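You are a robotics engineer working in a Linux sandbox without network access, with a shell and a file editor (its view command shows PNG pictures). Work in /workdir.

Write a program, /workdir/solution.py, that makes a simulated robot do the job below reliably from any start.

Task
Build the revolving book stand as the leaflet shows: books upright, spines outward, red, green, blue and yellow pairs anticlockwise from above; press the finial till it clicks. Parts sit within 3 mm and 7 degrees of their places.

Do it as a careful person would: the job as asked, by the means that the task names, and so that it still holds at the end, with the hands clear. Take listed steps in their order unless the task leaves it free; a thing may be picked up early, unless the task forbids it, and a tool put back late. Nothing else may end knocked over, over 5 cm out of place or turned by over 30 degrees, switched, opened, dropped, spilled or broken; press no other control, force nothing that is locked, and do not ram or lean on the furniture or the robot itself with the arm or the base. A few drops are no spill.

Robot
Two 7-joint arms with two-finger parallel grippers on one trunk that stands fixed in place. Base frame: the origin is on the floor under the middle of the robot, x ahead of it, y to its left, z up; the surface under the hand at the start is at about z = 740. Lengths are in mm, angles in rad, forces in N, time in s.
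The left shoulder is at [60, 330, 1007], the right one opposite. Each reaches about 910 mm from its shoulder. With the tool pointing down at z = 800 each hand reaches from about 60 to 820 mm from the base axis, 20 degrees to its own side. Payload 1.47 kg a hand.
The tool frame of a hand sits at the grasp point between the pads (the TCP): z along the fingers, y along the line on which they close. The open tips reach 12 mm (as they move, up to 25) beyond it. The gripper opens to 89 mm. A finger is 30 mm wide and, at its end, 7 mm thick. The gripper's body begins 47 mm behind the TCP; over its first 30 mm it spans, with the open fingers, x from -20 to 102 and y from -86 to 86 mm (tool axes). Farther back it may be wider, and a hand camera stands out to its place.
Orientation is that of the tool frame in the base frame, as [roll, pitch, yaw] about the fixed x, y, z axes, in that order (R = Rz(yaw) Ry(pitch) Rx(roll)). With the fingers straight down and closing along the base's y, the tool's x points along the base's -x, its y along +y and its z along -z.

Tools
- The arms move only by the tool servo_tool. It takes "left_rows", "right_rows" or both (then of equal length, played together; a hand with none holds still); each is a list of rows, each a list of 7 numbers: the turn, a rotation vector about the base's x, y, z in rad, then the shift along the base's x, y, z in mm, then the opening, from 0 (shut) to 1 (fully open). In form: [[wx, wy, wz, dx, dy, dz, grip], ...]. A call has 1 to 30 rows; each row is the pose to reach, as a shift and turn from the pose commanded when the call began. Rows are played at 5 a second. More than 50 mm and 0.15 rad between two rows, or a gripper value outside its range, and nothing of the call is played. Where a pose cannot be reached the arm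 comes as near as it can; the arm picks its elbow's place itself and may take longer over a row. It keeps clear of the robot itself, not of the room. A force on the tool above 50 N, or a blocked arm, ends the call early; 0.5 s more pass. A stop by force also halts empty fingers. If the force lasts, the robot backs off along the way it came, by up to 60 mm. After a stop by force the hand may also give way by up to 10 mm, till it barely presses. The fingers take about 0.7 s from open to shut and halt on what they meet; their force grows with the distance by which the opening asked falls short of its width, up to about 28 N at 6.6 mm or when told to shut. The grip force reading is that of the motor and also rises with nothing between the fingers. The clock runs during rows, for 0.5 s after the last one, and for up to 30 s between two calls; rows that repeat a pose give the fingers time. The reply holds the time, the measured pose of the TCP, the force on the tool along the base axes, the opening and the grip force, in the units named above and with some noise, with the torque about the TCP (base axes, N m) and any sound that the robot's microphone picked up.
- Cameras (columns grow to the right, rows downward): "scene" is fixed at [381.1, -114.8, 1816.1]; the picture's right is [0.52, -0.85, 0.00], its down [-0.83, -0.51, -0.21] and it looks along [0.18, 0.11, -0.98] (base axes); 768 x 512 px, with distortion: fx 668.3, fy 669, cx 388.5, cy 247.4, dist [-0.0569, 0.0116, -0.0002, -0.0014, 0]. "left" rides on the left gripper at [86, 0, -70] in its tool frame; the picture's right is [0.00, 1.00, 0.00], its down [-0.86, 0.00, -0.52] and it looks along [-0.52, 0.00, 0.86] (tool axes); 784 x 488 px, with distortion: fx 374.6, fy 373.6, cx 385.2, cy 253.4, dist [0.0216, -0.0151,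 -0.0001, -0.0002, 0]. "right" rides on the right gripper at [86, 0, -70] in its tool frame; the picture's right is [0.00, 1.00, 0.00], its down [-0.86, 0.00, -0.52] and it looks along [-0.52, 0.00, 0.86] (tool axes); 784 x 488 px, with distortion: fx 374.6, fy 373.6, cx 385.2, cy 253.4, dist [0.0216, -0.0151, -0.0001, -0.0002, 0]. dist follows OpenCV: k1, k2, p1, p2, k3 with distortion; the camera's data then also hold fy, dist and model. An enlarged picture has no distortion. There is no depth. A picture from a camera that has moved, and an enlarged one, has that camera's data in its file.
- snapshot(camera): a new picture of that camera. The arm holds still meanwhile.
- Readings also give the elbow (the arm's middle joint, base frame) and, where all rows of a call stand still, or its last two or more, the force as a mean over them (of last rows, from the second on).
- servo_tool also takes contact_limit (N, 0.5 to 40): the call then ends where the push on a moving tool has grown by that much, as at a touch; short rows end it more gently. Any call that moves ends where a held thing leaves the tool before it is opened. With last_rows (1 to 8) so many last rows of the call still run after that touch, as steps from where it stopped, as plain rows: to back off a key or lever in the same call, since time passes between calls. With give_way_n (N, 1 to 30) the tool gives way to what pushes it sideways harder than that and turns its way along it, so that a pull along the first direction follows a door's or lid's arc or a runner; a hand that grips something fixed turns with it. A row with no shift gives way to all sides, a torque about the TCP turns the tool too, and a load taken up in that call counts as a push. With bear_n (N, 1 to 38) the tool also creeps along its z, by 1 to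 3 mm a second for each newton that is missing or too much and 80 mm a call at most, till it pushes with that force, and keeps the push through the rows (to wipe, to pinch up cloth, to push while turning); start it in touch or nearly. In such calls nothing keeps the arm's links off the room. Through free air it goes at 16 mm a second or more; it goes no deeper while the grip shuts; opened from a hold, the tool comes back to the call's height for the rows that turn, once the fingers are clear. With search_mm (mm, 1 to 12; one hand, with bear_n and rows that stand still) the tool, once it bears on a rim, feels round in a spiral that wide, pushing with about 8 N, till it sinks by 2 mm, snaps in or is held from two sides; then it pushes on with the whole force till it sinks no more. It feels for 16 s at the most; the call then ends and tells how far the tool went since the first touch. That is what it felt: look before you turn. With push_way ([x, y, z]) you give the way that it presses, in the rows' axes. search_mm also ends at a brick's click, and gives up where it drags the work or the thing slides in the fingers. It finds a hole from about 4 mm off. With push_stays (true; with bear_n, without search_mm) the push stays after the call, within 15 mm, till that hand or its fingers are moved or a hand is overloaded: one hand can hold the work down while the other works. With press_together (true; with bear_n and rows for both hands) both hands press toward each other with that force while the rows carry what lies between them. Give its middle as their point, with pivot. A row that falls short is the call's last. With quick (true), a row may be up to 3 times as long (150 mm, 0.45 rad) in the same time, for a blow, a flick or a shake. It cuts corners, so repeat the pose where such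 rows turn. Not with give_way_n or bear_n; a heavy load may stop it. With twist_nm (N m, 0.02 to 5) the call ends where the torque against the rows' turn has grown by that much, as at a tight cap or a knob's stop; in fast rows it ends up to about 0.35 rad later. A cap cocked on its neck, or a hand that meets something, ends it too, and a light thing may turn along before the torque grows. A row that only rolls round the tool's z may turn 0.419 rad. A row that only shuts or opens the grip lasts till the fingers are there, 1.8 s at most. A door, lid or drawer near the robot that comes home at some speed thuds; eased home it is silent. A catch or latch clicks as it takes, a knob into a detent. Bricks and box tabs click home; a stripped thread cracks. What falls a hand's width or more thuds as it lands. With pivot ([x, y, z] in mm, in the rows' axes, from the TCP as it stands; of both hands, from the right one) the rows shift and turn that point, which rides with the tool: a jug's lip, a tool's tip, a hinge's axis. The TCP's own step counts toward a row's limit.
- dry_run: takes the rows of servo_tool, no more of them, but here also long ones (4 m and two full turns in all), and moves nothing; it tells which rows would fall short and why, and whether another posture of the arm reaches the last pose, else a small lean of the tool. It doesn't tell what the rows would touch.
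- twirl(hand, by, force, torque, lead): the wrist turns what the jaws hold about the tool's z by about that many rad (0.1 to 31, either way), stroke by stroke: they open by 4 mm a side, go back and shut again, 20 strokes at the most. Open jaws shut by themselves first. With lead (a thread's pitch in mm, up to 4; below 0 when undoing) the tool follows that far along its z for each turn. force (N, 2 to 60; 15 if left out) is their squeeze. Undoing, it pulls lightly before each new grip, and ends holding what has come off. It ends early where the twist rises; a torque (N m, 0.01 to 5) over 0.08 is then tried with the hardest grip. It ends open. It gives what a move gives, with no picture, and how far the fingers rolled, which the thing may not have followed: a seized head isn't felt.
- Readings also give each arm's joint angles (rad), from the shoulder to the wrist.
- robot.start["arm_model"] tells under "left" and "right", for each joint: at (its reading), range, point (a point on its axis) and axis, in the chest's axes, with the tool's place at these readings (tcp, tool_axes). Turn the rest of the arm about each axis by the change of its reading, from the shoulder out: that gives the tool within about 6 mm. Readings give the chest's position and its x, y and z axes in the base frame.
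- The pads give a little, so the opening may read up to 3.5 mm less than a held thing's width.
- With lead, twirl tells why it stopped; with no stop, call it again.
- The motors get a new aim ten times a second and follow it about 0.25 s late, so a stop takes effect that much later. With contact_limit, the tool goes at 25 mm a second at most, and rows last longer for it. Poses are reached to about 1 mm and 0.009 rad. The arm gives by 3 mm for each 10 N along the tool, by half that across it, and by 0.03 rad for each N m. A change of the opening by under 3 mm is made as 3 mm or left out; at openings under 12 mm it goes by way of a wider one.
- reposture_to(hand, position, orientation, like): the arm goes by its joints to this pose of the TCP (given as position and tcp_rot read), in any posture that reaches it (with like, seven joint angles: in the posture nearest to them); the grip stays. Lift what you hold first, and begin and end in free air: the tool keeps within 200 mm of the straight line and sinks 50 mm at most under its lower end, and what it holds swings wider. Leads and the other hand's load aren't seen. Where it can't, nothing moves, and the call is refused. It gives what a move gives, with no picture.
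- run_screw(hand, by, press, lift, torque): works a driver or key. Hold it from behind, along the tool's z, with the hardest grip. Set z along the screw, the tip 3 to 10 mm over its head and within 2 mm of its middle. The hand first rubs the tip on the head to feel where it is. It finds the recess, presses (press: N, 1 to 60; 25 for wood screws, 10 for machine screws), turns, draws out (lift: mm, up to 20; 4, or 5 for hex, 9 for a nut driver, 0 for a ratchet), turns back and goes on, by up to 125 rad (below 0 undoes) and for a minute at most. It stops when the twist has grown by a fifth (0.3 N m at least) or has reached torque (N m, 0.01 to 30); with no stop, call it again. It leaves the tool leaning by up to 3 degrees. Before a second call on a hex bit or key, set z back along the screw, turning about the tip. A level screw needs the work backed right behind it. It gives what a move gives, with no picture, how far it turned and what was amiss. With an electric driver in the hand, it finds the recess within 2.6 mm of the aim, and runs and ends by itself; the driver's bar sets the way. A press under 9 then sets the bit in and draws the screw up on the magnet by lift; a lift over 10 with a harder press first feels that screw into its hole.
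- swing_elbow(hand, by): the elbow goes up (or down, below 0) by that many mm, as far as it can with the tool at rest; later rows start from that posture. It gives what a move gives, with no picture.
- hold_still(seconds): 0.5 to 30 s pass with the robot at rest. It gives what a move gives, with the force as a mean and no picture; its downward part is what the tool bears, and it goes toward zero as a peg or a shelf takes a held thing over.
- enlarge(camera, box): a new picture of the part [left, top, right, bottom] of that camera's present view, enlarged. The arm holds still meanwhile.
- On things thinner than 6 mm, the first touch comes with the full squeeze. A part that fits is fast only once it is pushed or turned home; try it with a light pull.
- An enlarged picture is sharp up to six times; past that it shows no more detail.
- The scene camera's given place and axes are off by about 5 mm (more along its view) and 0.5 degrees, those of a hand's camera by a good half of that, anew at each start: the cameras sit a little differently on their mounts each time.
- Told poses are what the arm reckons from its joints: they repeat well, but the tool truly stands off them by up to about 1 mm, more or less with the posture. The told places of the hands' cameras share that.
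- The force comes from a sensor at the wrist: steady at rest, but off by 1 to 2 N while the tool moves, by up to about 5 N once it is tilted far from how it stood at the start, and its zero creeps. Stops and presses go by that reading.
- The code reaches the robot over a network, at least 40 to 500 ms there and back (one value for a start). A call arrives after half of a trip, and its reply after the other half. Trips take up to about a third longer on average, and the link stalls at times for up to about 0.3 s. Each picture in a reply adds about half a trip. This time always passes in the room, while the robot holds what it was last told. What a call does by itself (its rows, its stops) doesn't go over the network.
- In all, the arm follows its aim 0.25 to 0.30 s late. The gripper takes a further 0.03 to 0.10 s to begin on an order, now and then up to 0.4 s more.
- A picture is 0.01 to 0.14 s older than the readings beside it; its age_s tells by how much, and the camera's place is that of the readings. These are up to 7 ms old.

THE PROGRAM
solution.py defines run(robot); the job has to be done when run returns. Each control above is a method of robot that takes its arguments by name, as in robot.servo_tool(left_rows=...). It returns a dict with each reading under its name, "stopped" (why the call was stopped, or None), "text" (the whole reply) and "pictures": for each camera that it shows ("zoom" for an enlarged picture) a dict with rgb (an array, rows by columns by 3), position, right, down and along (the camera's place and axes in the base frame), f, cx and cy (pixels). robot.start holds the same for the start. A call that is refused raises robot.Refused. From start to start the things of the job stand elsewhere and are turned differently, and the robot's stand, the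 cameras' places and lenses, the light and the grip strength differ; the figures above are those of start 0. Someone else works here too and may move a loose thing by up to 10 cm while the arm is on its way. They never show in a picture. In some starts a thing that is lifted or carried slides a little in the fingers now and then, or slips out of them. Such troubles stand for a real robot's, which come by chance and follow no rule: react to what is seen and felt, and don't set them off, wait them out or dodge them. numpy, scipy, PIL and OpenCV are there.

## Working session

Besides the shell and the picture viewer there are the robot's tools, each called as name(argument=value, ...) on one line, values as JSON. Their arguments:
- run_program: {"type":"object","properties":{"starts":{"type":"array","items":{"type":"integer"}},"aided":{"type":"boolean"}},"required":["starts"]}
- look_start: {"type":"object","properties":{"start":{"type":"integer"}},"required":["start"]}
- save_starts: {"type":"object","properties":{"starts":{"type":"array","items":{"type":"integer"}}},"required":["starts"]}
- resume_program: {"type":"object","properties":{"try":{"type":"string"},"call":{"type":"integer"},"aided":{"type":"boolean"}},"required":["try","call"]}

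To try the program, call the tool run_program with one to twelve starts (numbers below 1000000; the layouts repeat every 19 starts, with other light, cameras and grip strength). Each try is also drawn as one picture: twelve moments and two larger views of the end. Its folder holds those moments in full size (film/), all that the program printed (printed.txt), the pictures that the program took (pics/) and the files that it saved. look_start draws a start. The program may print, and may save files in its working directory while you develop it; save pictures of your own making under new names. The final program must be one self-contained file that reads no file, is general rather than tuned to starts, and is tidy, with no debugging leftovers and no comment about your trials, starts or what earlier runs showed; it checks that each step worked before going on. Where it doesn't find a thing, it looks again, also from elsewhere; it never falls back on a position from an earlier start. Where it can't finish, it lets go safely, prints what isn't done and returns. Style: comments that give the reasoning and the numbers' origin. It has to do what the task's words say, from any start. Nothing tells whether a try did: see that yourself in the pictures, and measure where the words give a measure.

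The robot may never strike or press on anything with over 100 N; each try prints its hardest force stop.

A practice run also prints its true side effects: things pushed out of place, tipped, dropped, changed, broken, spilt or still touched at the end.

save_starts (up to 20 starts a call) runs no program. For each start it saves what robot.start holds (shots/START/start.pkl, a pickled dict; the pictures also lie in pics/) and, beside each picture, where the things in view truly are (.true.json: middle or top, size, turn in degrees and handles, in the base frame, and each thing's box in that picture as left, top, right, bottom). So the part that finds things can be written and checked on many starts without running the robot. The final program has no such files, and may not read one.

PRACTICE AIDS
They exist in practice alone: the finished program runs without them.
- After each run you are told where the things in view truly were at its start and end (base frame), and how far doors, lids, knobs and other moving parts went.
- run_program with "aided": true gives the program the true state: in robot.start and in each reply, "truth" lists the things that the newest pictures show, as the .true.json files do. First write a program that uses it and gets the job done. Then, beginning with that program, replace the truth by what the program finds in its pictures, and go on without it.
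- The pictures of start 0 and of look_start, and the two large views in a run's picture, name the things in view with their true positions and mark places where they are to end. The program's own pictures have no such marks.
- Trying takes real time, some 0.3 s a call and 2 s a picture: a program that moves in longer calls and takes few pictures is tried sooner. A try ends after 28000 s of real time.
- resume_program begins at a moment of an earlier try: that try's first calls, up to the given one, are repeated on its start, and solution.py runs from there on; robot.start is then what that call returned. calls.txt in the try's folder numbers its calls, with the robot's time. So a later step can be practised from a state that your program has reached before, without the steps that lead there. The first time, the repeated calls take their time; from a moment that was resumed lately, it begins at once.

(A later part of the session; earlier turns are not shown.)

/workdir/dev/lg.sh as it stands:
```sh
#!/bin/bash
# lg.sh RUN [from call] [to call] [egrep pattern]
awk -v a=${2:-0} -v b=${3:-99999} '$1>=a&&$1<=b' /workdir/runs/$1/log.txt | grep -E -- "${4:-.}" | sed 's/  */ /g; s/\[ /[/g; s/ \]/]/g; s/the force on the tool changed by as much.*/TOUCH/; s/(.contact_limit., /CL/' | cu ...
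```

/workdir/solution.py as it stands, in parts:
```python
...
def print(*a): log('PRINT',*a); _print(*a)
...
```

View /workdir/runs/014_start31/film.png

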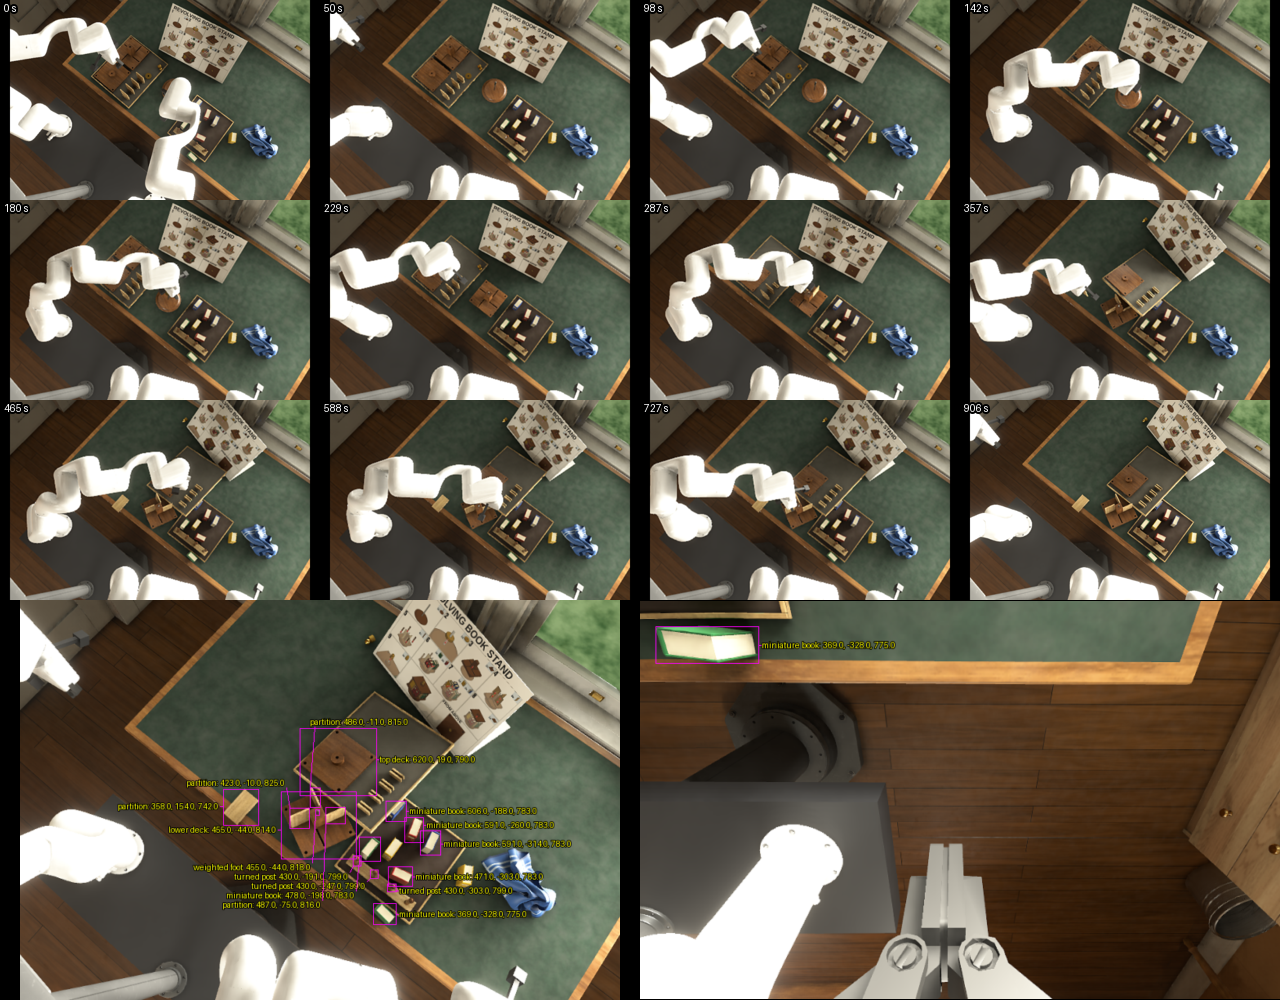

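```bash
cd /workdir && W=220 dev/lg.sh 014_start31 178 192; echo; W=200 dev/lg.sh 014_start31 155 164 '^[0-9]+ [0-9]+ +\.'; grep -h -A7 'PICK partition' runs/014_start3[2-6]/log.txt | grep -E '\. l ser' | grep -E ' 25\. *\]' | sed 's/  */ /g' | cut -c1-130 | head -20
```

```text
178 326 fit#159 partition [54] s=0.92 [494.8 -27.55 771.49] yaw 179.47 lean [0.6 1.62] step [0.07 -1.34 -0.22] [1.53 -0.42 -0.11]
178 326 STEP partition 4
179 330 . l ser 15 [-134. 181.2 -0.1] -> [361.4, 153.6, 945.9] F [0.0, 0.5, 0.2] o 16.80 j357 [0.27 0.13 -1.18] 
180 330 fit#160 partition [55] s=0.83 [406.04 151.79 747.59] yaw 88.19 lean [0.05 0.21] step [-0.09 -0.02 -1.01] [-0.02 0.01 -0.19]
181 332 . l ser 5 [45. -1.4 -64.4] -> [405.5, 152.0, 881.3] F [0.0, 0.1, 0.1] o 16.80 j357 [0.27 0.05 -1.17] 
182 332 fit#161 partition [56] s=0.92 [405.72 151.96 747.84] yaw 88.54 lean [0.14 0.18] step [0.14 0.25 0.25] [0.09 -0.02 0.35]
182 332 PICK partition [405.83 152.07 747.9] yaw 88.54 lean [0. 0.] up [-0. 0. 1.] bottom 748.00 grasp [405.83 152.07 835.51] yaw 88.54 lean [-0. -0.] w 5.00 room 15.00 cost 0.00 set 0.00
183 334 . l ser 2 [-0.2 0. -12.] -> [405.8, 151.9, 869.4] F [0.1, 0.7, 0.2] o 16.80 j357 [0.27 0.04 -1.16] 
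184 336 . l ser 7 [-0. 0. -34.] CL5) -> [405.7, 152.2, 835.1] F [-0.1, 0.6, -0.2] o 16.80 j357 [0.28 0.02 -1.14] 
185 337 . l ser 1 [0. 0. 0.] -> [405.9, 151.9, 835.3] F [0.2, 0.1, 0.2] o 4.90 j357 [0.28 0.02 -1.13] 
186 337 fit#162 partition [57] s=0.87 [405.89 151.91 747.98] yaw 88.67 lean [-0.1 0.16] step [-0.08 -0.03 -0.02] [0.07 0.17 -0.03]
187 339 . l ser 4 [0. -0. 25.] -> [405.5, 151.8, 860.1] F [0.3, 0.4, -6.2] o 5.50 j357 [0.27 0.05 -1.16] 
188 340 . l ser 4 [0. 0. 89.4] -> [405.4, 152.0, 949.8] F [-0.3, 0.5, -5.9] o 6.10 j357 [0.25 0.07 -1.18] 
189 345 . l ser 19 [119.7 -237.4 20.5] -> [528.3, -85.1, 974.4] F [6.2, -0.1, -0.6] o 5.20 j357 [0.26 -0.17 -0.78] 
190 345 fit#163 partition [58] s=0.24 [530.7 -84.45 887.13] yaw 88.62 lean [-1.58 -0.2] step [0.11 0. 0.04] [-0. -0.04 0.]
190 345 fit#164 partition [58] s=0.48 [530.63 -84.41 889.59] yaw 88.62 lean [-1.58 -0.23] step [0.12 -0. 2.5] [0. -0.07 -0.]
190 345 fit#165 partition [58] s=0.95 [530.55 -91.05 886.57] yaw 88.62 lean [-1.46 4.64] step [-0.38 -0. -0.75] [0. 4.8 0.]
190 345 fit#166 partition [58] s=0.89 [530.52 -91.05 886.57] yaw 88.47 lean [-1.49 4.64] step [-0. 0.07 -0.] [-0.03 0. -0.15]
190 345 SEE_LOAD partition n 21 moved [6.44 0.04 0.47] [0.03 4.8 0.14]
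191 345 fit#167 lower deck [59] s=0.18 [538.17 -42.8 765.48] yaw -2.76 lean [0.23 0.11] step [-0.84 -1.24 -0.11] [-0.02 0.06 -2.33]
191 345 fit#168 lower deck [59] s=0.09 [537.92 -40.42 765.68] yaw -47.74 lean [0.19 0.09] step [-1.6 0.12 0.09] [-0. 0.02 -7.2]
191 345 fit#169 lower deck [59] s=0.10 [542.2 -37.54 765.66] yaw -26.50 lean [0.18 0.11] step [0.48 5.08 0.09] [-0.01 0. 6.01]
191 345 fit#170 lower deck [59] s=0.14 [542.32 -41.24 765.5] yaw -21.17 lean [0.28 0.01] step [2.94 1.61 -0.08] [0.03 0.13 3.32]
191 345 fit#171 lower deck [59] s=0.19 [542.27 -43.01 765.55] yaw -2.78 lean [0.13 0.09] step [3.45 -0.5 -0.02] [0.01 -0.04 13.69]
191 345 fit#172 lower deck [59] s=0.19 [542.33 -43.01 765.54] yaw -2.77 lean [0.17 0.09] step [3.44 -0.97 -0.04] [0. -0. 5.68]
191 345 fit#173 lower deck [59] s=0.21 [542.65 -37.52 765.56] yaw -2.75 lean [0.28 0.13] step [3.64 4.1 -0.01] [-0.04 0.11 -2.32]
191 345 fit#174 lower deck [59] s=0.19 [542.33 -43.02 765.55] yaw -2.77 lean [0.17 0.09] step [3.04 -1.89 -0.03] [0.01 0. -10.36]
191 345 fit#175 lower deck [59] s=0.20 [542.55 -37.49 765.48] yaw -2.76 lean [0.22 0.12] step [4.49 2.99 -0.08] [-0.02 0.05 -18.37]
191 345 fit#176 lower deck [59] s=0.13 [542.59 -36.59 765.65] yaw 6.91 lean [0.14 0.12] step [5.2 3.16 0.09] [-0.03 -0.02 -16.73]
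191 345 fit#177 lower deck [59] s=0.11 [537.91 -41.93 765.45] yaw 32.28 lean [0.12 0.12] step [-1.21 0.34 -0.14] [-0.05 -0.03 0.62]
191 345 fit#178 lower deck [59] s=0.09 [535.52 -40.35 765.42] yaw 40.03 lean [0.22 0.09] step [-1.93 3.16 -0.18] [0.04 0.03 0.35]
191 345 PRINT partition 4, attempt 1: the stand is not where it was
192 349 . l ser 2 [0. 0. 40.1] -> [525.6, -85.1, 1010.7] F [-0.6, 0.4, 0.2] o 4.90 j357 [0.27 -0.15 -0.77] 

156 295 . l ser 2 [0.1 -0. -12.] -> [447.8, 151.0, 869.8] F [0.0, 0.6, 0.1] o 16.80 j357 [0.33 0. 1.97] 
157 298 . l ser 7 [0. -0. -34.4] CL5) -> [448.2, 151.1, 835.5] F [0.4, 0.4, 0.2] o 16.80 j357 [0.33 -0.04 2.] 
158 299 . l ser 1 [0. 0. 0.] -> [448.0, 151.2, 835.3] F [0.1, 0.7, 0.1] o 4.90 j357 [0.33 -0.04 2.] 
160 300 . l ser 4 [0. -0. 25.] -> [448.0, 150.7, 860.4] F [-0.3, 0.7, 0.0] o 4.90 j357 [0.33 -0.01 1.98] 
161 302 . l ser 4 [0. 0. 89.3] -> [447.7, 150.8, 950.3] F [0.0, 0.4, -0.6] o 4.90 j357 [0.32 0.05 1.93] 
162 307 . l ser 20 [18.4 -38.9 0.] -> [466.5, 111.7, 949.7] F [0.1, 0.2, -0.4] o 4.90 j357 [0.27 -0. -0.72] 
163 311 . l ser 20 [28.5 -139.9 20.5] -> [494.8, -28.2, 970.0] F [0.3, 0.6, -0.2] o 4.90 j357 [0.36 -0.12 -2.37] 
104 228 . l ser 4 [ 0. 0. 25.] -> [455.8, 45.4, 860.9] F [0.0, 0.1, 0.3] o 4.80 j357 [ 0.39 -0.11 -0.87] 
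130 262 . l ser 4 [ 0. 0. 25.] -> [539.4, 45.7, 860.4] F [0.0, 0.1, 0.2] o 4.80 j357 [ 0.34 -0.17 -0.91] 
157 298 . l ser 4 [-0. -0. 25.] -> [582.2, 45.9, 860.7] F [0.2, 0.1, 0.1] o 4.80 j357 [-0.04 0.02 2.06] 
184 337 . l ser 4 [-0. -0. 25.] -> [496.7, 45.5, 860.5] F [0.5, 0.7, 0.2] o 4.80 j357 [ 0.24 -0.09 -0.93] 
135 309 . l ser 4 [ 0. -0. 25.] -> [438.9, 43.5, 860.1] F [0.1, -0.3, 0.0] o 4.90 j357 [ 0.31 -0.07 -0.86] 
159 343 . l ser 4 [ 0. -0. 25.] -> [396.7, 44.9, 860.0] F [0.1, -0.4, -0.3] o 4.90 j357 [ 0.24 -0.02 -0.86] 
186 381 . l ser 4 [-0. 0. 25.] -> [354.2, 44.6, 860.3] F [0.2, -0.3, -0.1] o 4.90 j357 [0.31 0.02 2.33] 
209 418 . l ser 4 [ 0. -0. 25.] -> [481.3, 43.9, 860.7] F [0.2, -0.5, -0.3] o 4.90 j357 [-0.06 0.02 -0.99] 
125 282 . l ser 4 [-0. 0. 25.] -> [392.8, 119.5, 860.6] F [0.3, -0.2, -0.3] o 5.00 j357 [ 0.61 0.09 -1.11] 
148 314 . l ser 4 [-0. 0. 25.] -> [433.9, 118.3, 859.7] F [0.3, 0.0, -0.5] o 5.00 j357 [ 0.48 -0.02 -1.07] 
175 352 . l ser 4 [-0. 0. 25.] -> [349.9, 121.6, 860.2] F [0.0, 0.4, -0.4] o 5.00 j357 [0.59 0.2 2.01] 
202 392 . l ser 4 [-0. 0. 25.] -> [476.3, 117.0, 860.6] F [0.4, 0.1, -0.2] o 5.00 j357 [ 0.12 -0.02 -1.12] 
105 216 . l ser 4 [-0. 0. 25.] -> [397.7, 94.2, 860.6] F [0.1, -0.1, -0.4] o 4.80 j357 [ 0.89 0.06 -1.01] 
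138 253 . l ser 4 [ 0. -0. 25.] -> [438.7, 94.4, 860.3] F [-0.2, 0.1, -0.4] o 4.80 j357 [ 0.81 -0.1 -0.94] 
165 285 . l ser 4 [-0. -0. 25.] -> [354.1, 95.4, 860.7] F [0.0, 0.0, -0.2] o 4.80 j357 [0.79 0.21 2.1 ] 
192 321 . l ser 4 [ 0. 0. 25.] -> [480.9, 95.4, 860.9] F [-0.2, 0.3, -0.6] o 4.80 j357 [ 0.22 -0.06 -1.02] 
```

```bash
cd /workdir && W=200 dev/lg.sh 014_start35 30 84 'STEP|PRINT|PICK|LOWER|TOUCH|changed' | head -20; grep -h RESTOCK runs/014_start35/log.txt | sed -n 4p | sed 's/  */ /g' | cut -c1-400; echo; n=$(grep 'STEP the finial' runs/014_start33/log.txt | cut -d' ' -f1); W=210 dev/lg.sh 014_start33 $n $((n+32)) | grep -v 'fit#.*finial.*s=0.[0-4]' | head -60
```

```text
31 105 STEP the foot
35 131 PICK foot [475.52 -55.88 730.55] yaw 0.00 lean [0. 0.] up [-0. -0. 1.] bottom 730.55 grasp [475.52 -55.88 860.33] yaw -90.00 lean [-0. -0.] w 8.00 room 15.00 cost 0.00 set 0.00
48 158 LOWER foot None [501.93 -33.61 736.4] 740.00
51 163 STEP the bearing ring
55 168 PICK bearing ring [597.49 47.54 730.2] yaw -0.00 lean [0. 0.] up [-0. -0. 1.] bottom 730.20 grasp [597.49 47.54 755.65] yaw -90.00 lean [-0. -0.] w 36.00 room 15.00 cost 0.00 set 0.00
57 172 . l ser 4 [-0. 0. -16.8] CL5) -> [597.9, 47.8, 762.8] F [0.2, -0.5, 0.5] o 45.60 j357 [0.42 -0.39 2.29] {'stopped': "stopped in row 4 (left hand): TOUCH
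57 172 PRINT the bearing ring, attempt 1: the fingers met something on their way to the bearing ring
72 212 PICK bearing ring [597.35 48.22 732.11] yaw -0.00 lean [-0. -0.] up [0. 0. 1.] bottom 732.11 grasp [597.35 48.22 757.57] yaw 60.00 lean [0. 0.] w 36.00 room 15.00 cost 0.00 set 0.00
74 216 . l ser 3 [-0. -0. -14.9] CL5) -> [597.7, 47.6, 762.8] F [0.3, -0.2, 0.7] o 46.00 j357 [-0.03 0.03 -1.63] {'stopped': "stopped in row 3 (left hand): TOUCH
74 216 PRINT the bearing ring, attempt 2: the fingers met something on their way to the bearing ring
68 193 RESTOCK missing [('post', None)] 3 partition [483. 145. 741.] 90; finial [611. 145. 740.] -0; bearing ring [597. 48. 732.] -0; partition [444. 146. 745.] 90; partition [402. 145. 748.] 90; partition [361. 145. 748.] 90; top deck [407. 293. 744.] -0; foot [502. -34. 733.] 0; lower deck [573. 294. 742.] -0; post [ 384. -301. 747.] -0; post [ 380. -238. 751.] 0; post [ 382. -187. 754.] -0; red

683 1221 fit#483 top deck [212] s=0.91 [459.67 -129.39 861.14] yaw 2.44 lean [-0.02 0.18] step [0.55 0.28 0.14] [-0.18 -0.01 0.08]
683 1221 STEP the finial
684 1225 . l ser 14 [-63.6 458.5 -30.2] -> [394.4, 328.8, 946.3] F [0.1, 0.3, -0.2] o 30.80 j357 [-0.61 -0.34 0.3] 
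685 1225 fit#484 finial [213] s=0.60 [384.28 375.46 747.17] yaw -0.97 lean [89.03 -0.97] step [3.84 1.24 -0.55] [1.12 0.03 0.]
685 1225 fit#486 finial [213] s=0.79 [384.78 374.65 751.19] yaw 0.34 lean [83.63 0.34] step [1.39 0.79 -1.41] [-0.34 0.05 0.]
685 1225 fit#487 finial [213] s=0.69 [384.25 375.16 748.85] yaw 0.09 lean [86.8 -0.22] step [2.78 1.1 -0.42] [60.07 0.06 0.]
686 1229 . l ser 7 [-0.1 45.8 -138.9] -> [395.5, 374.9, 807.6] F [0.3, 0.7, 0.1] o 30.80 j357 [-0.93 -0.29 0.09] 
687 1229 fit#492 finial [214] s=0.88 [385.26 374.89 751.95] yaw 0.61 lean [82.46 0.61] step [-0.49 0.31 0.4] [-0.27 1.16 0.]
687 1229 fit#494 finial [214] s=0.88 [385.3 374.88 751.98] yaw 0.63 lean [82.5 0.63] step [-0.47 0.31 -0.98] [-0.63 1.18 0.]
687 1229 PICK finial [385.92 374.88 752.95] yaw 0.61 lean [82.46 0.61] up [-0.99 -0. -0.13] bottom 740.00 grasp [401.43 375.04 770.9] yaw -179.39 lean [-16.11 -0.17] w 22.00 room 15.00 cost 0.00 set 0.00
688 1233 . l ser 5 [0. 0. 138.8] -> [394.5, 374.3, 946.0] F [0.4, 0.5, -0.2] o 30.80 j357 [-0.69 -0.39 0.21] 
689 1235 . l ser 6 [6.6 0.4 3.2] -> [401.3, 375.1, 948.8] F [0.3, 0.1, -0.4] o 30.80 j357 [-0.8 -0.19 0.07] 
690 1240 . l ser 20 [0. -0. -98.3] CL5) -> [401.5, 375.1, 851.0] F [0.3, 0.5, -0.6] o 30.80 j357 [-0.85 -0.07 -0.05] 
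691 1243 . l ser 10 [0. -0. -49.2] CL5) -> [401.4, 375.5, 800.9] F [0.2, 0.2, -0.7] o 30.80 j357 [-0.83 0.08 -0.17] 
692 1245 . l ser 7 [0. -0. -30.7] CL5) -> [401.3, 375.1, 770.8] F [0.1, 0.4, -0.3] o 30.80 j357 [-0.82 0.21 -0.27] 
693 1246 . l ser 1 [0. 0. 0.] -> [401.4, 375.2, 771.0] F [0.3, 0.6, -0.2] o 21.60 j357 [-0.82 0.21 -0.27] 
694 1246 fit#500 finial [215] s=0.89 [385.48 375.49 752.41] yaw 0.37 lean [82.45 0.39] step [0.48 0.4 -0.29] [0.28 -0.04 0.02]
695 1248 . l ser 4 [0. 0. 25.] -> [401.8, 375.3, 795.9] F [0.1, 0.5, -1.3] o 21.60 j357 [-0.87 0.12 -0.2] 
696 1250 . l ser 5 [0. 0. 156.5] -> [402.0, 375.3, 953.1] F [0.3, 0.4, -1.0] o 21.60 j357 [-0.8 -0.19 0.07] 
697 1255 . l ser 20 [56.4 -484.4 -25.2] -> [457.8, -109.8, 926.7] F [0.6, 1.3, -1.6] o 21.60 j357 [-1.81 -0.65 -1.03] 
698 1255 fit#501 finial [216] s=0.75 [459.36 -129.3 913.43] yaw -87.73 lean [0.04 -0.16] step [-0.23 0. -0.08] [-0. 0.03 0.]
698 1255 fit#502 finial [216] s=0.82 [459.33 -128.45 914.69] yaw -87.73 lean [0.04 -0.17] step [-1.09 0. 1.18] [0. 0.04 0.]
698 1255 fit#503 finial [216] s=0.96 [459.35 -128.93 913.3] yaw -87.73 lean [0.12 -2.18] step [-0.21 0. -0.02] [-0. 2.05 0.]
698 1255 fit#504 finial [216] s=0.81 [459.59 -128.92 913.3] yaw -87.72 lean [0.02 -2.19] step [-0. 0.22 -0.] [0.1 -0. 0.01]
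698 1255 SEE_LOAD finial n 28 moved [-0.3 -0.24 -0.57] [0.04 -2.05 0.09]
699 1257 . l ser 2 [-0.2 -0.1 -16.] -> [458.0, -109.7, 911.5] F [0.4, 1.3, -1.3] o 21.60 j357 [-1.83 -0.68 -1.09] 
699 1257 SETTLE [0.24 0.25 0.18] yaw -0.13 lean [0.12 -0.02]
700 1258 . l ser 3 [0. 0. -3.7] CL5) -> [457.6, -109.8, 907.5] F [0.5, 1.1, -1.5] o 21.60 j357 [-1.83 -0.69 -1.1] 
701 1260 . l ser 6 [0. 0. -7.7] CL5) -> [457.7, -109.1, 906.7] F [0.8, 1.3, 0.0] o 21.60 j357 [-1.84 -0.69 -1.1] {'stopped': "stopped in row 5 (left hand): TOUCH
701 1260 LOWER finial None [459.09 -129.29 893.88] 891.00
702 1260 fit#505 finial [217] s=0.89 [459.07 -129.13 893.94] yaw -87.74 lean [-0.03 -0.16] step [-0.03 -0. 0.02] [-0. 0.01 -0.]
702 1260 fit#506 finial [217] s=0.81 [459.12 -129.13 893.94] yaw -87.73 lean [-0.13 -0.17] step [-0. 0.03 -0.] [0.1 -0. 0.]
702 1260 SEE_LOAD finial n 28 moved [0.02 -0.05 -0.04] [0.02 -0.01 0.1]
703 1262 . l ser 1 [0. 0. 0.] -> [457.7, -109.1, 906.7] F [0.5, 1.4, -0.6] o 49.70 j357 [-1.84 -0.69 -1.1] 
704 1264 . l ser 3 [0. 0. 77.9] -> [457.4, -109.9, 984.8] F [0.7, 1.3, -1.0] o 49.70 j357 [-1.71 -0.61 -0.96] 
705 1267 . l ser 11 [-7.7 0. 35.4] -> [450.8, -108.3, 1018.8] F [-0.2, 1.3, 0.0] o 49.70 j357 [-1.64 -0.86 -0.21] 
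706 1270 . l rep 1 [0 0 0] -> [449.9, -109.3, 1019.4] F [0.5, 0.4, -0.2] o 49.70 j357 [0.02 -0. -0.68] 
707 1273 . l ser 8 [9.1 -20.1 -54.] -> [459.3, -129.4, 966.4] F [0.5, 0.2, -0.1] o 49.70 j357 [-0.07 0.03 -0.02] 
708 1273 SEE_FINIAL 0.00
708 1273 PRINT the finial, attempt 1: the finial is not on the spindle
709 1278 . l ser 18 [-38.5 -11.4 -6.1] -> [421.3, -140.6, 960.0] F [0.5, 0.2, 0.0] o 0.00 j357 [0.29 -0.13 -1.86] 
711 1282 . l ser 14 [48.1 -27.4 0.] -> [468.7, -168.2, 959.7] F [0.6, 0.3, -0.2] o 0.00 j357 [0.01 -0. -0.44] 
713 1286 . l ser 15 [29.2 47.4 0.1] -> [498.1, -120.7, 959.9] F [0.2, -0.2, 0.0] o 0.00 j357 [-0.24 0.13 0.94] 
715 1290 . l ser 14 [-46.1 30.6 -0.] -> [452.3, -90.6, 960.4] F [0.3, -0.1, 0.0] o 0.00 j357 [-0.52 0.21 2.44] 
```

```bash
cd /workdir && cat dev/ov.py; for s in foot 'bearing ring' 'lower deck' 'top deck' post 'red book' finial; do echo "$s: $(grep -h -A9 "PICK $s" runs/014_start3[2-6]/log.txt | grep -E '\. . ser 4' | grep -E ' 25\. *\]' | sed 's/.*F \[[^,]*,[^,]*, \([^]]*\)\].*/\1/' | tr '\n' ' ')"; done
```

```text
"""ov.py RUN cols size fit[:viewpos]...  (or vN for a plain view) -> dev/a.png"""
from off import *
D=Dump(sys.argv[1]); out=[];lab=[]; size=int(sys.argv[3])
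for a in sys.argv[4:]:
    if a[0]=='v': v=D.view(int(a[1:])); out.append(cv2.resize(v.rgb,None,fx=size/488,fy=size/488,interpolation=cv2.INTER_AREA)); lab.append(a); continue
    f=D.fits[int(a.split(':')[0])]; vs=f['views'] if ':' not in a else [f['views'][int(a.split(':')[1])]]
    for i in vs: out.append(crop(D.view(i),SH[f['shape']],Pose(*f['pose']),size)); lab.append('%s v%d %.2f'%(a,i,f['support']))
mont(out,'/workdir/dev/a.png',int(sys.argv[2]),1,lab)
foot: -10.7 -11.0 -11.0 -10.8 -10.9 
bearing ring: -0.1 -1.1 -0.5 -0.9 
lower deck: -2.2 -2.7 -3.1 -2.9 -3.0 
top deck: -1.4 -1.4 -2.0 -1.4 
post: 0.0 0.0 0.2 0.1 -0.3 -0.1 -0.3 -0.2 0.1 0.1 0.2 0.1 -0.3 -0.2 0.0 -0.5 
red book: -0.1 0.3 -0.8 -1.0 -0.9 -0.4 -0.7 -0.6 -1.0 -0.6 
finial: -0.3 -0.1 -1.3 -1.4 -0.6 
```

```bash
cd /workdir/dev && export OMP_NUM_THREADS=1; W=200 ./lg.sh 014_start35 20 32 'CALIB|lower deck' | cut -c1-170; python3 ov.py 014_start33 3 300 v217 v218 v219 v220 v221 v222
```

```text
21 60 fit#33 lower deck [6, 7, 8, 9] s=0.74 [568.58 291.21 738.85] yaw 0.15 lean [0.05 0.03] step [2.12 1.23 -6.15] [-0.03 0.05 0.15]
21 60 fit#34 lower deck [6, 7, 8, 9] s=0.40 [402.13 292.15 735.03] yaw 0.25 lean [-0.01 -0.02] step [-2.38 0.64 -9.97] [0.02 -0.01 0.25]
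21 60 RESTOCK missing [('partition', None)] 3 finial [612. 144. 738.] 0; bearing ring [598. 46. 732.] -0; partition [441. 149. 752.] 90; partition [398. 146. 744.] 90; pa
23 90 fit#65 lower deck [10] s=0.98 [569.74 298.19 740.84] yaw 0.20 lean [-0.02 0.1] step [1.11 7.03 1.99] [-0.07 -0.08 0.06]
25 94 fit#66 lower deck [11] s=0.97 [564.54 293.97 740.51] yaw 0.24 lean [0.04 -0.] step [-5.16 -4.28 -0.33] [0.1 0.06 0.04]
27 97 fit#67 lower deck [12] s=0.99 [564.95 291.1 740.63] yaw 0.23 lean [-0.07 -0.] step [0.32 -2.87 0.12] [-0. -0.1 -0.01]
29 100 fit#68 lower deck [13] s=0.97 [568.32 288.17 740.96] yaw 0.19 lean [0.22 0.07] step [3.6 -2.89 0.32] [-0.07 0.29 -0.04]
31 105 fit#69 lower deck [14] s=1.00 [573.98 291.59 740.5] yaw 0.13 lean [0.28 0.23] step [5.72 3.53 -0.43] [-0.16 0.06 -0.06]
31 105 CALIBRATE_ON [-3.15 -3.64 -1.55] [0.04 -0.01 0.28]
31 105 fit#70 lower deck [6, 7, 8, 9] s=0.66 [573.31 293.88 741.52] yaw -0.14 lean [-0.09 -0.04] step [3.81 0.65 1.52] [0.12 -0.16 -0.08]
31 105 RESTOCK missing [('partition', None)] 3 finial [615. 145. 742.] -0; bearing ring [601. 49. 734.] 0; partition [444. 146. 745.] 90; partition [402. 145. 748.] 90; p
```

View /workdir/dev/a.png

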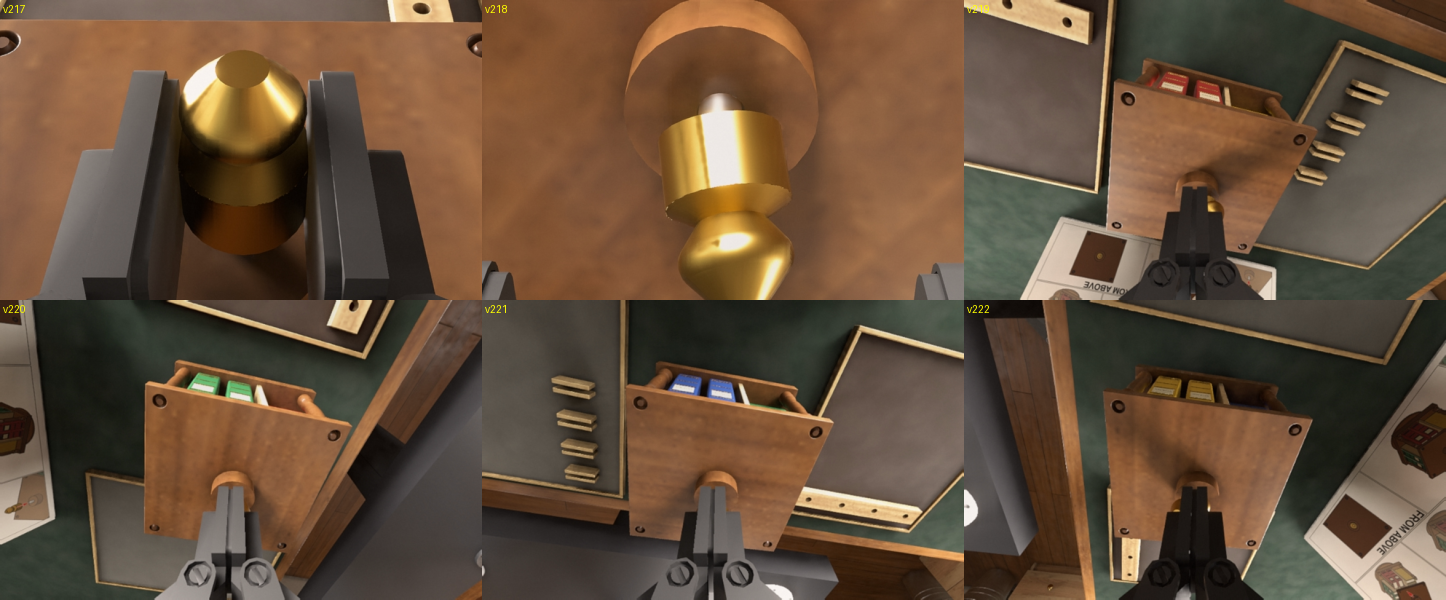

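```bash
cd /workdir && for r in 32 34 36; do n=$(grep 'STEP the finial' runs/014_start$r/log.txt | cut -d' ' -f1); echo "== $r"; W=170 dev/lg.sh 014_start$r $n $n 'top deck';  W=170 dev/lg.sh 014_start$r $n 9999 | awk '/SEE_LOAD/{p=1} p' | grep -v 'fit#' | sed 's/j357 \[[^]]*\]//' | head -24; done
```

```text
== 32
621 1028 fit#418 top deck [196] s=0.85 [477.79 -119.57 861.64] yaw 1.11 lean [-0.11 0.01] step [0.4 -0.32 0.63] [-0.02 -0.11 -0.13]
659 1101 SEE_LOAD finial n 27 moved [-0.05 -0.02 0.03] [0.01 0.01 0.03]
660 1102 . l ser 2 [-0.1 0. -15.5] -> [476.6, -98.6, 911.3] F [-0.9, 0.1, -0.6] o 22.00  
660 1102 SETTLE [-0.04 -0.15 -0.49] yaw 0.04 lean [-0.14 0.02]
661 1104 . l ser 3 [0. 0. -3.] CL5) -> [476.6, -98.6, 909.3] F [-0.8, -0.2, -0.7] o 22.00  
662 1105 . l ser 1 [0. 0. -1.] CL10) -> [476.6, -98.6, 908.0] F [-0.8, -0.2, -0.8] o 22.00  
663 1106 . l ser 6 [0. 0. -7.7] CL5) -> [476.8, -98.8, 902.2] F [-2.1, 1.5, 3.4] o 22.00  
663 1106 LOWER finial None [477.44 -119.48 889.01] 891.00
664 1108 . l ser 1 [0. 0. 0.] -> [476.8, -98.7, 902.1] F [-0.9, 0.5, 0.4] o 50.00  
665 1109 . l ser 3 [0. 0. 81.2] -> [476.9, -98.5, 981.7] F [-1.0, 0.1, -0.4] o 50.00  
666 1112 . l ser 11 [-26.8 0. 38.7] -> [450.4, -98.8, 1020.2] F [-0.2, 0.1, 0.7] o 50.00  
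667 1114 . l rep 1 [0 0 0] -> [450.2, -99.0, 1020.6] F [-0.5, -0.1, 0.2] o 50.00  
668 1116 . l ser 9 [27.4 -20.6 -54.] -> [477.6, -119.2, 965.7] F [-0.2, -0.1, 0.2] o 50.00  
669 1116 SEE_FINIAL 1.00
670 1118 . l ser 1 [0. 0. 0.] -> [477.7, -119.2, 965.8] F [-0.2, 0.0, 0.2] o 0.00  
671 1120 . l ser 4 [0. 0. -18.] CL4) -> [477.4, -119.0, 947.8] F [-0.1, -0.1, 0.0] o 0.00  
672 1122 . l ser 11 [0. 0. -14.] CL4) -> [477.9, -119.3, 941.4] F [0.0, 0.8, 0.9] o 0.00  {'stopped': "stopped in row 9 (left hand): TOUCH
673 1124 . l ser 3 [0. 0.1 -2.] -> [477.5, -119.1, 941.3] F [0.1, 0.5, 3.9] o 0.00  
674 1125 . l ser 3 [0. 0.1 -2.] -> [477.8, -119.5, 941.3] F [-0.6, 1.0, 6.3] o 0.00  
675 1126 . l ser 3 [-0.1 0.2 -2.] -> [477.6, -119.4, 941.2] F [-0.6, 0.9, 8.9] o 0.00  
676 1128 . l ser 3 [-0.1 0.1 -2.] -> [478.1, -119.8, 941.1] F [-0.8, 1.3, 11.0] o 0.00  
677 1129 . l ser 3 [-0.1 0.2 -2.] -> [478.1, -119.4, 941.0] F [-1.1, 0.7, 12.2] o 0.00  
678 1131 . l ser 3 [-0.1 0.1 -2.] -> [478.0, -119.2, 940.4] F [-1.8, 2.9, 15.4] o 0.00  {'heard': 'snap'}
679 1132 . l ser 5 [0.4 -0.8 36.6] -> [477.1, -119.0, 965.8] F [0.0, 0.5, 0.5] o 0.00  
680 1134 . l ser 4 [-0. -0.1 0.] -> [477.2, -119.0, 965.9] F [0.1, 0.5, 0.4] o 50.00  
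== 34
684 1222 fit#482 top deck [215] s=0.93 [520.35 -70.26 860.78] yaw 2.22 lean [-0.28 0.15] step [-0.25 -0.77 -0.22] [-0.16 -0.27 -0.05]
699 1253 SEE_LOAD finial n 24 moved [-0.02 0.01 0.01] [-0.02 0.01 -0.1]
700 1254 . l ser 2 [-0.1 -0. -15.5] -> [500.0, -69.9, 911.8] F [-0.3, -0.3, -1.1] o 21.40  
700 1254 SETTLE [-0.39 0.27 0.23] yaw -0.13 lean [-0.12 -0.03]
701 1256 . l ser 3 [0. 0. -3.7] CL5) -> [500.3, -69.9, 908.1] F [-0.3, -0.2, -1.1] o 21.40  
702 1258 . l ser 6 [0. 0. -8.] CL5) -> [500.5, -70.4, 902.5] F [-0.6, -0.2, 0.1] o 21.40  {'stopped': "stopped in row 6 (left hand): TOUCH
702 1258 LOWER finial None [520.67 -69.71 889.51] 891.00
703 1260 . l ser 1 [0. 0. 0.] -> [500.5, -70.4, 902.5] F [-0.7, -0.2, -0.5] o 49.50  
704 1261 . l ser 3 [0. 0. 79.4] -> [500.6, -70.4, 981.9] F [-0.6, 0.1, -0.5] o 49.50  
705 1264 . l ser 11 [-50.4 0. 38.1] -> [450.1, -70.2, 1019.8] F [-0.4, 0.0, -0.7] o 49.50  
706 1265 . l rep 1 [0 0 0] -> [450.1, -70.3, 1020.7] F [-0.4, 0.2, -0.9] o 49.50  
707 1268 . l ser 9 [70.5 0.7 -54.] -> [520.5, -69.4, 966.0] F [-0.3, -0.2, -0.7] o 49.50  
708 1268 SEE_FINIAL 1.00
709 1270 . l ser 1 [0. 0. 0.] -> [520.5, -69.4, 965.9] F [-0.2, 0.1, -0.8] o 0.00  
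710 1272 . l ser 4 [0. 0. -18.] CL4) -> [520.7, -69.9, 948.0] F [-0.7, 0.0, -0.7] o 0.00  
711 1274 . l ser 11 [0. 0. -14.] CL4) -> [520.8, -70.1, 941.8] F [-0.5, 0.2, -0.1] o 0.00  {'stopped': "stopped in row 9 (left hand): TOUCH
712 1276 . l ser 3 [-0. 0. -2.] -> [520.3, -70.0, 941.7] F [-0.2, 0.2, 2.5] o 0.00  
713 1277 . l ser 3 [0. 0. -2.] -> [520.7, -70.3, 941.7] F [-1.3, 1.0, 5.2] o 0.00  
714 1279 . l ser 3 [-0.2 0.1 -2.] -> [520.7, -70.0, 941.6] F [-1.1, 0.3, 7.0] o 0.00  
715 1280 . l ser 3 [-0.1 0. -2.] -> [520.8, -70.3, 941.6] F [-2.1, 1.3, 9.8] o 0.00  
716 1282 . l ser 3 [-0.3 0.2 -2.] -> [520.8, -70.5, 941.5] F [-1.5, 0.9, 11.6] o 0.00  
717 1283 . l ser 3 [-0.2 0.1 -2.] -> [520.8, -70.8, 941.3] F [-1.6, 1.1, 13.7] o 0.00  
718 1284 . l ser 3 [-0.2 0.2 -2.] -> [520.9, -70.3, 940.6] F [-2.6, 2.3, 15.6] o 0.00  {'heard': 'snap'}
719 1286 . l ser 5 [1. -0.6 38.2] -> [520.2, -69.4, 966.2] F [-0.3, 0.1, -0.8] o 0.00  
720 1288 . l ser 4 [0.1 0. -0.] -> [520.2, -69.4, 966.1] F [-0.3, -0.1, -0.9] o 50.20  
== 36
652 999 fit#435 top deck [198] s=0.86 [496.22 -88.81 861.1] yaw 2.60 lean [-0.01 0.13] step [-0.04 -0.11 0.1] [-0.13 -0.01 0.04]
668 1029 SEE_LOAD finial n 9 moved [0. -0.09 -0.] [0.01 -0. 0.07]
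669 1030 . l ser 2 [-0. 0.1 -15.5] -> [495.0, -67.4, 911.6] F [1.1, 1.0, -1.6] o 21.60  
669 1030 SETTLE [-0.32 0.36 -0.55] yaw -0.03 lean [0.14 -0.18]
670 1031 . l ser 3 [0. 0. -2.9] CL5) -> [495.0, -67.3, 909.1] F [1.2, 0.9, -1.6] o 21.60  
671 1033 . l ser 7 [0. 0. -8.5] CL5) -> [495.5, -66.2, 905.5] F [1.5, 3.2, -2.7] o 21.60  {'stopped': "stopped in row 6 (left hand): TOUCH
671 1033 LOWER finial None [497.11 -87.1 891.78] 891.00
672 1034 . l ser 1 [0. 0. 0.] -> [494.6, -67.7, 906.1] F [1.2, 1.0, -1.2] o 49.60  
673 1036 . l ser 3 [0. 0. 75.8] -> [494.1, -68.0, 981.6] F [1.1, 1.0, -1.1] o 49.60  
674 1038 . l ser 11 [-44.7 0. 38.7] -> [450.5, -66.7, 1021.0] F [0.5, -0.3, 0.0] o 49.60  
675 1039 . l rep 1 [0 0 0] -> [449.8, -67.2, 1019.9] F [0.3, -0.3, -0.3] o 49.60  
676 1042 . l ser 9 [46.3 -21. -54.] -> [496.5, -88.3, 966.3] F [0.1, -0.3, 0.0] o 49.60  
677 1042 SEE_FINIAL 1.00
678 1043 . l ser 1 [0. 0. 0.] -> [496.5, -88.3, 966.3] F [0.1, -0.3, -0.1] o 0.00  
679 1045 . l ser 4 [0. 0. -18.] CL4) -> [496.5, -88.3, 948.0] F [0.3, -0.3, 0.0] o 0.00  
680 1047 . l ser 11 [0. 0. -14.] CL4) -> [496.6, -88.8, 941.2] F [0.3, -0.3, 0.9] o 0.00  {'stopped': "stopped in row 10 (left hand): TOUCH
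681 1048 . l ser 3 [0. 0. -2.] -> [496.7, -88.9, 941.1] F [-0.1, 0.1, 3.3] o 0.00  
682 1050 . l ser 3 [-0. 0.1 -2.] -> [496.5, -88.8, 941.1] F [0.3, -0.2, 5.5] o 0.00  
683 1051 . l ser 3 [0. 0. -2.] -> [496.9, -89.2, 941.1] F [-0.5, 0.5, 8.3] o 0.00  
684 1052 . l ser 3 [-0.1 0.1 -2.] -> [497.0, -89.3, 941.1] F [-1.4, 1.4, 11.0] o 0.00  
685 1054 . l ser 3 [-0.2 0.3 -2.] -> [496.8, -89.1, 941.0] F [-0.9, 1.0, 12.9] o 0.00  
686 1055 . l ser 3 [-0.1 0.2 -2.] -> [496.9, -89.2, 941.0] F [-1.8, 1.7, 15.6] o 0.00  
687 1056 . l ser 3 [-0.3 0.3 -2.] -> [496.9, -89.2, 941.0] F [-1.7, 1.8, 17.9] o 0.00  
688 1057 . l ser 3 [-0.3 0.3 -2.] -> [497.6, -89.8, 940.6] F [-1.6, 1.6, 19.7] o 0.00  
689 1059 . l ser 3 [-0.3 0.3 -2.] -> [497.6, -89.8, 940.5] F [-1.1, 1.3, 22.2] o 0.00  
```

```bash
cd /workdir && cat > /tmp/exp.py <<'E'
def run(robot):
    def go(tag,rows,**k):
        r=robot.servo_tool(left_rows=rows,**k)
        print(tag,r['left_position'],r['left_tcp_rot'],'F',r['left_ft_force'],'M',r['left_moment'],r['left_opening'],r['stopped'])
    z=lambda d,g=0,w=(0,0,0):[[*w,0,0,d,g]]*3
    go('still',z(0))
    for i in range(4): go('up3',z(3))
    go('down',z(-12))
    go('open',z(0,.2)); go('shut',z(0))
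    for i in range(4): go('up3',z(3))
    go('yaw+',z(0,0,(0,0,.01))); go('yaw-',z(0,0,(0,0,-.02))); go('yaw0',z(0,0,(0,0,.01)))
    go('down',z(-12))
    go('fast',[[0,0,0,0,0,d,0] for d in (8.3,16.7,25,25)])
E
cp /tmp/exp.py solution.py; sed -n '184,189p' runs/014_start31/calls.txt | cut -c1-200
```

```text
184 335.7 s servo_tool
185 336.8 s servo_tool
186 337.0 s enlarge
187 338.8 s servo_tool
188 340.4 s servo_tool
189 344.9 s servo_tool
```

resume_program(try="014_start31", call=186)

```text
start 31: the program ran to its end; ended at 360 s after 17 calls; force stops 0; side effects: stand wall0 is still touched; picture: runs/015_start31/film.png
truly, at the start (base frame, mm): weighted foot middle [602.0, -36.0, 818.0], turned 57.0 degrees; bearing ring middle [576.0, 130.0, 752.0], turned -56.0 degrees; lower deck middle [624.0, 293.0, 795.0], turned -92.0 degrees; top deck middle [458.0, 298.0, 759.0], turned -92.0 degrees; partition middle [406.0, 152.0, 792.0], turned -92.0 degrees; turned post middle [430.0, -191.0, 799.0], turned -90.0 degrees; miniature book middle [591.0, -260.0, 783.0], turned -75.0 degrees; miniature book middle [471.0, -303.0, 783.0], turned -168.0 degrees; partition middle [448.0, 150.0, 792.0], turned -92.0 degrees; turned post middle [430.0, -247.0, 799.0], turned -90.0 degrees; miniature book middle [478.0, -198.0, 783.0], turned 89.0 degrees; miniature book middle [369.0, -328.0, 775.0], turned 174.0 degrees; partition middle [490.0, 149.0, 792.0], turned -92.0 degrees; turned post middle [430.0, -303.0, 799.0], turned -90.0 degrees; miniature book middle [591.0, -314.0, 783.0], turned 101.0 degrees; miniature book middle [605.0, -188.0, 783.0], turned -92.0 degrees
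truly, at the end (base frame, mm): weighted foot middle [538.0, -41.0, 818.0], turned 61.0 degrees; bearing ring middle [539.0, -42.0, 762.0], turned -47.0 degrees; lower deck middle [539.0, -42.0, 813.0], turned -91.0 degrees; top deck middle [457.0, 299.0, 759.0], turned -92.0 degrees; partition middle [406.0, 153.0, 818.0], turned -91.0 degrees; turned post middle [430.0, -191.0, 799.0], turned -90.0 degrees; miniature book middle [591.0, -260.0, 783.0], turned -75.0 degrees; miniature book middle [471.0, -303.0, 783.0], turned -168.0 degrees; partition middle [496.0, -27.0, 816.0], turned -1.0 degrees; turned post middle [430.0, -247.0, 799.0], turned -90.0 degrees; miniature book middle [478.0, -198.0, 783.0], turned 89.0 degrees; miniature book middle [369.0, -328.0, 775.0], turned 174.0 degrees; partition middle [553.0, 1.0, 815.0], turned 89.0 degrees; turned post middle [430.0, -303.0, 799.0], turned -90.0 degrees; miniature book middle [591.0, -314.0, 783.0], turned 101.0 degrees; miniature book middle [605.0, -188.0, 783.0], turned -92.0 degrees
still [405.7, 151.9, 835.2] [-3.138, 0.0, -1.593] F [0.0, 0.2, 0.1] M [-0.05, -0.03, -0.04] 4.9 None
up3 [405.6, 152.0, 837.9] [-3.138, 0.002, -1.593] F [-0.3, 0.5, -1.3] M [-0.03, 0.04, -0.05] 4.9 None
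up3 [405.6, 151.7, 840.8] [-3.138, 0.0, -1.593] F [-0.6, 0.7, -0.3] M [-0.12, -0.01, -0.05] 4.9 None
up3 [405.5, 151.8, 843.5] [-3.138, 0.002, -1.593] F [-0.7, 0.9, -1.4] M [-0.06, -0.03, -0.07] 4.9 None
up3 [405.8, 152.4, 847.3] [-3.141, 0.002, -1.594] F [-0.6, 0.5, -0.2] M [-0.05, 0.03, -0.02] 4.9 None
down [405.8, 152.1, 835.8] [-3.142, 0.002, -1.595] F [-0.3, 0.5, 0.9] M [-0.05, -0.03, -0.03] 4.9 None
open [405.7, 152.1, 835.8] [-3.142, 0.002, -1.595] F [0.0, 0.5, 0.3] M [-0.06, -0.02, -0.01] 18.0 None
shut [405.7, 152.1, 835.7] [-3.142, 0.002, -1.595] F [-0.3, 0.7, 0.4] M [-0.09, -0.03, -0.01] 4.9 None
up3 [405.7, 152.3, 837.6] [-3.142, 0.002, -1.595] F [-0.3, 0.9, 0.1] M [-0.12, -0.02, -0.01] 4.9 None
up3 [405.7, 152.0, 841.1] [-3.142, 0.002, -1.595] F [-0.3, 0.5, 0.2] M [-0.06, -0.02, -0.02] 4.9 None
up3 [405.9, 151.9, 843.6] [-3.142, 0.002, -1.595] F [-0.3, 0.5, 0.0] M [-0.06, -0.02, -0.01] 4.9 None
up3 [405.8, 152.0, 846.5] [-3.142, 0.002, -1.595] F [-0.5, 0.3, 0.2] M [-0.04, -0.03, -0.02] 4.9 None
yaw+ [405.7, 152.0, 846.5] [-3.141, 0.002, -1.592] F [0.2, 0.2, -2.6] M [-0.05, -0.06, -0.19] 5.2 None
yaw- [405.9, 151.9, 847.0] [-3.141, 0.0, -1.604] F [-0.3, -0.1, -0.2] M [0.02, -0.06, -0.01] 4.9 None
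yaw0 [405.7, 152.0, 846.9] [-3.142, 0.002, -1.595] F [-0.2, 0.0, 0.0] M [0.0, -0.07, -0.01] 4.9 None
down [405.9, 151.9, 835.6] [-3.142, 0.002, -1.595] F [-0.2, 0.8, 1.6] M [0.0, 0.0, -0.02] 4.9 None
fast [405.9, 152.4, 860.7] [-3.142, 0.0, -1.595] F [-0.2, 0.5, -0.1] M [-0.08, -0.04, -0.01] 4.9 None
```

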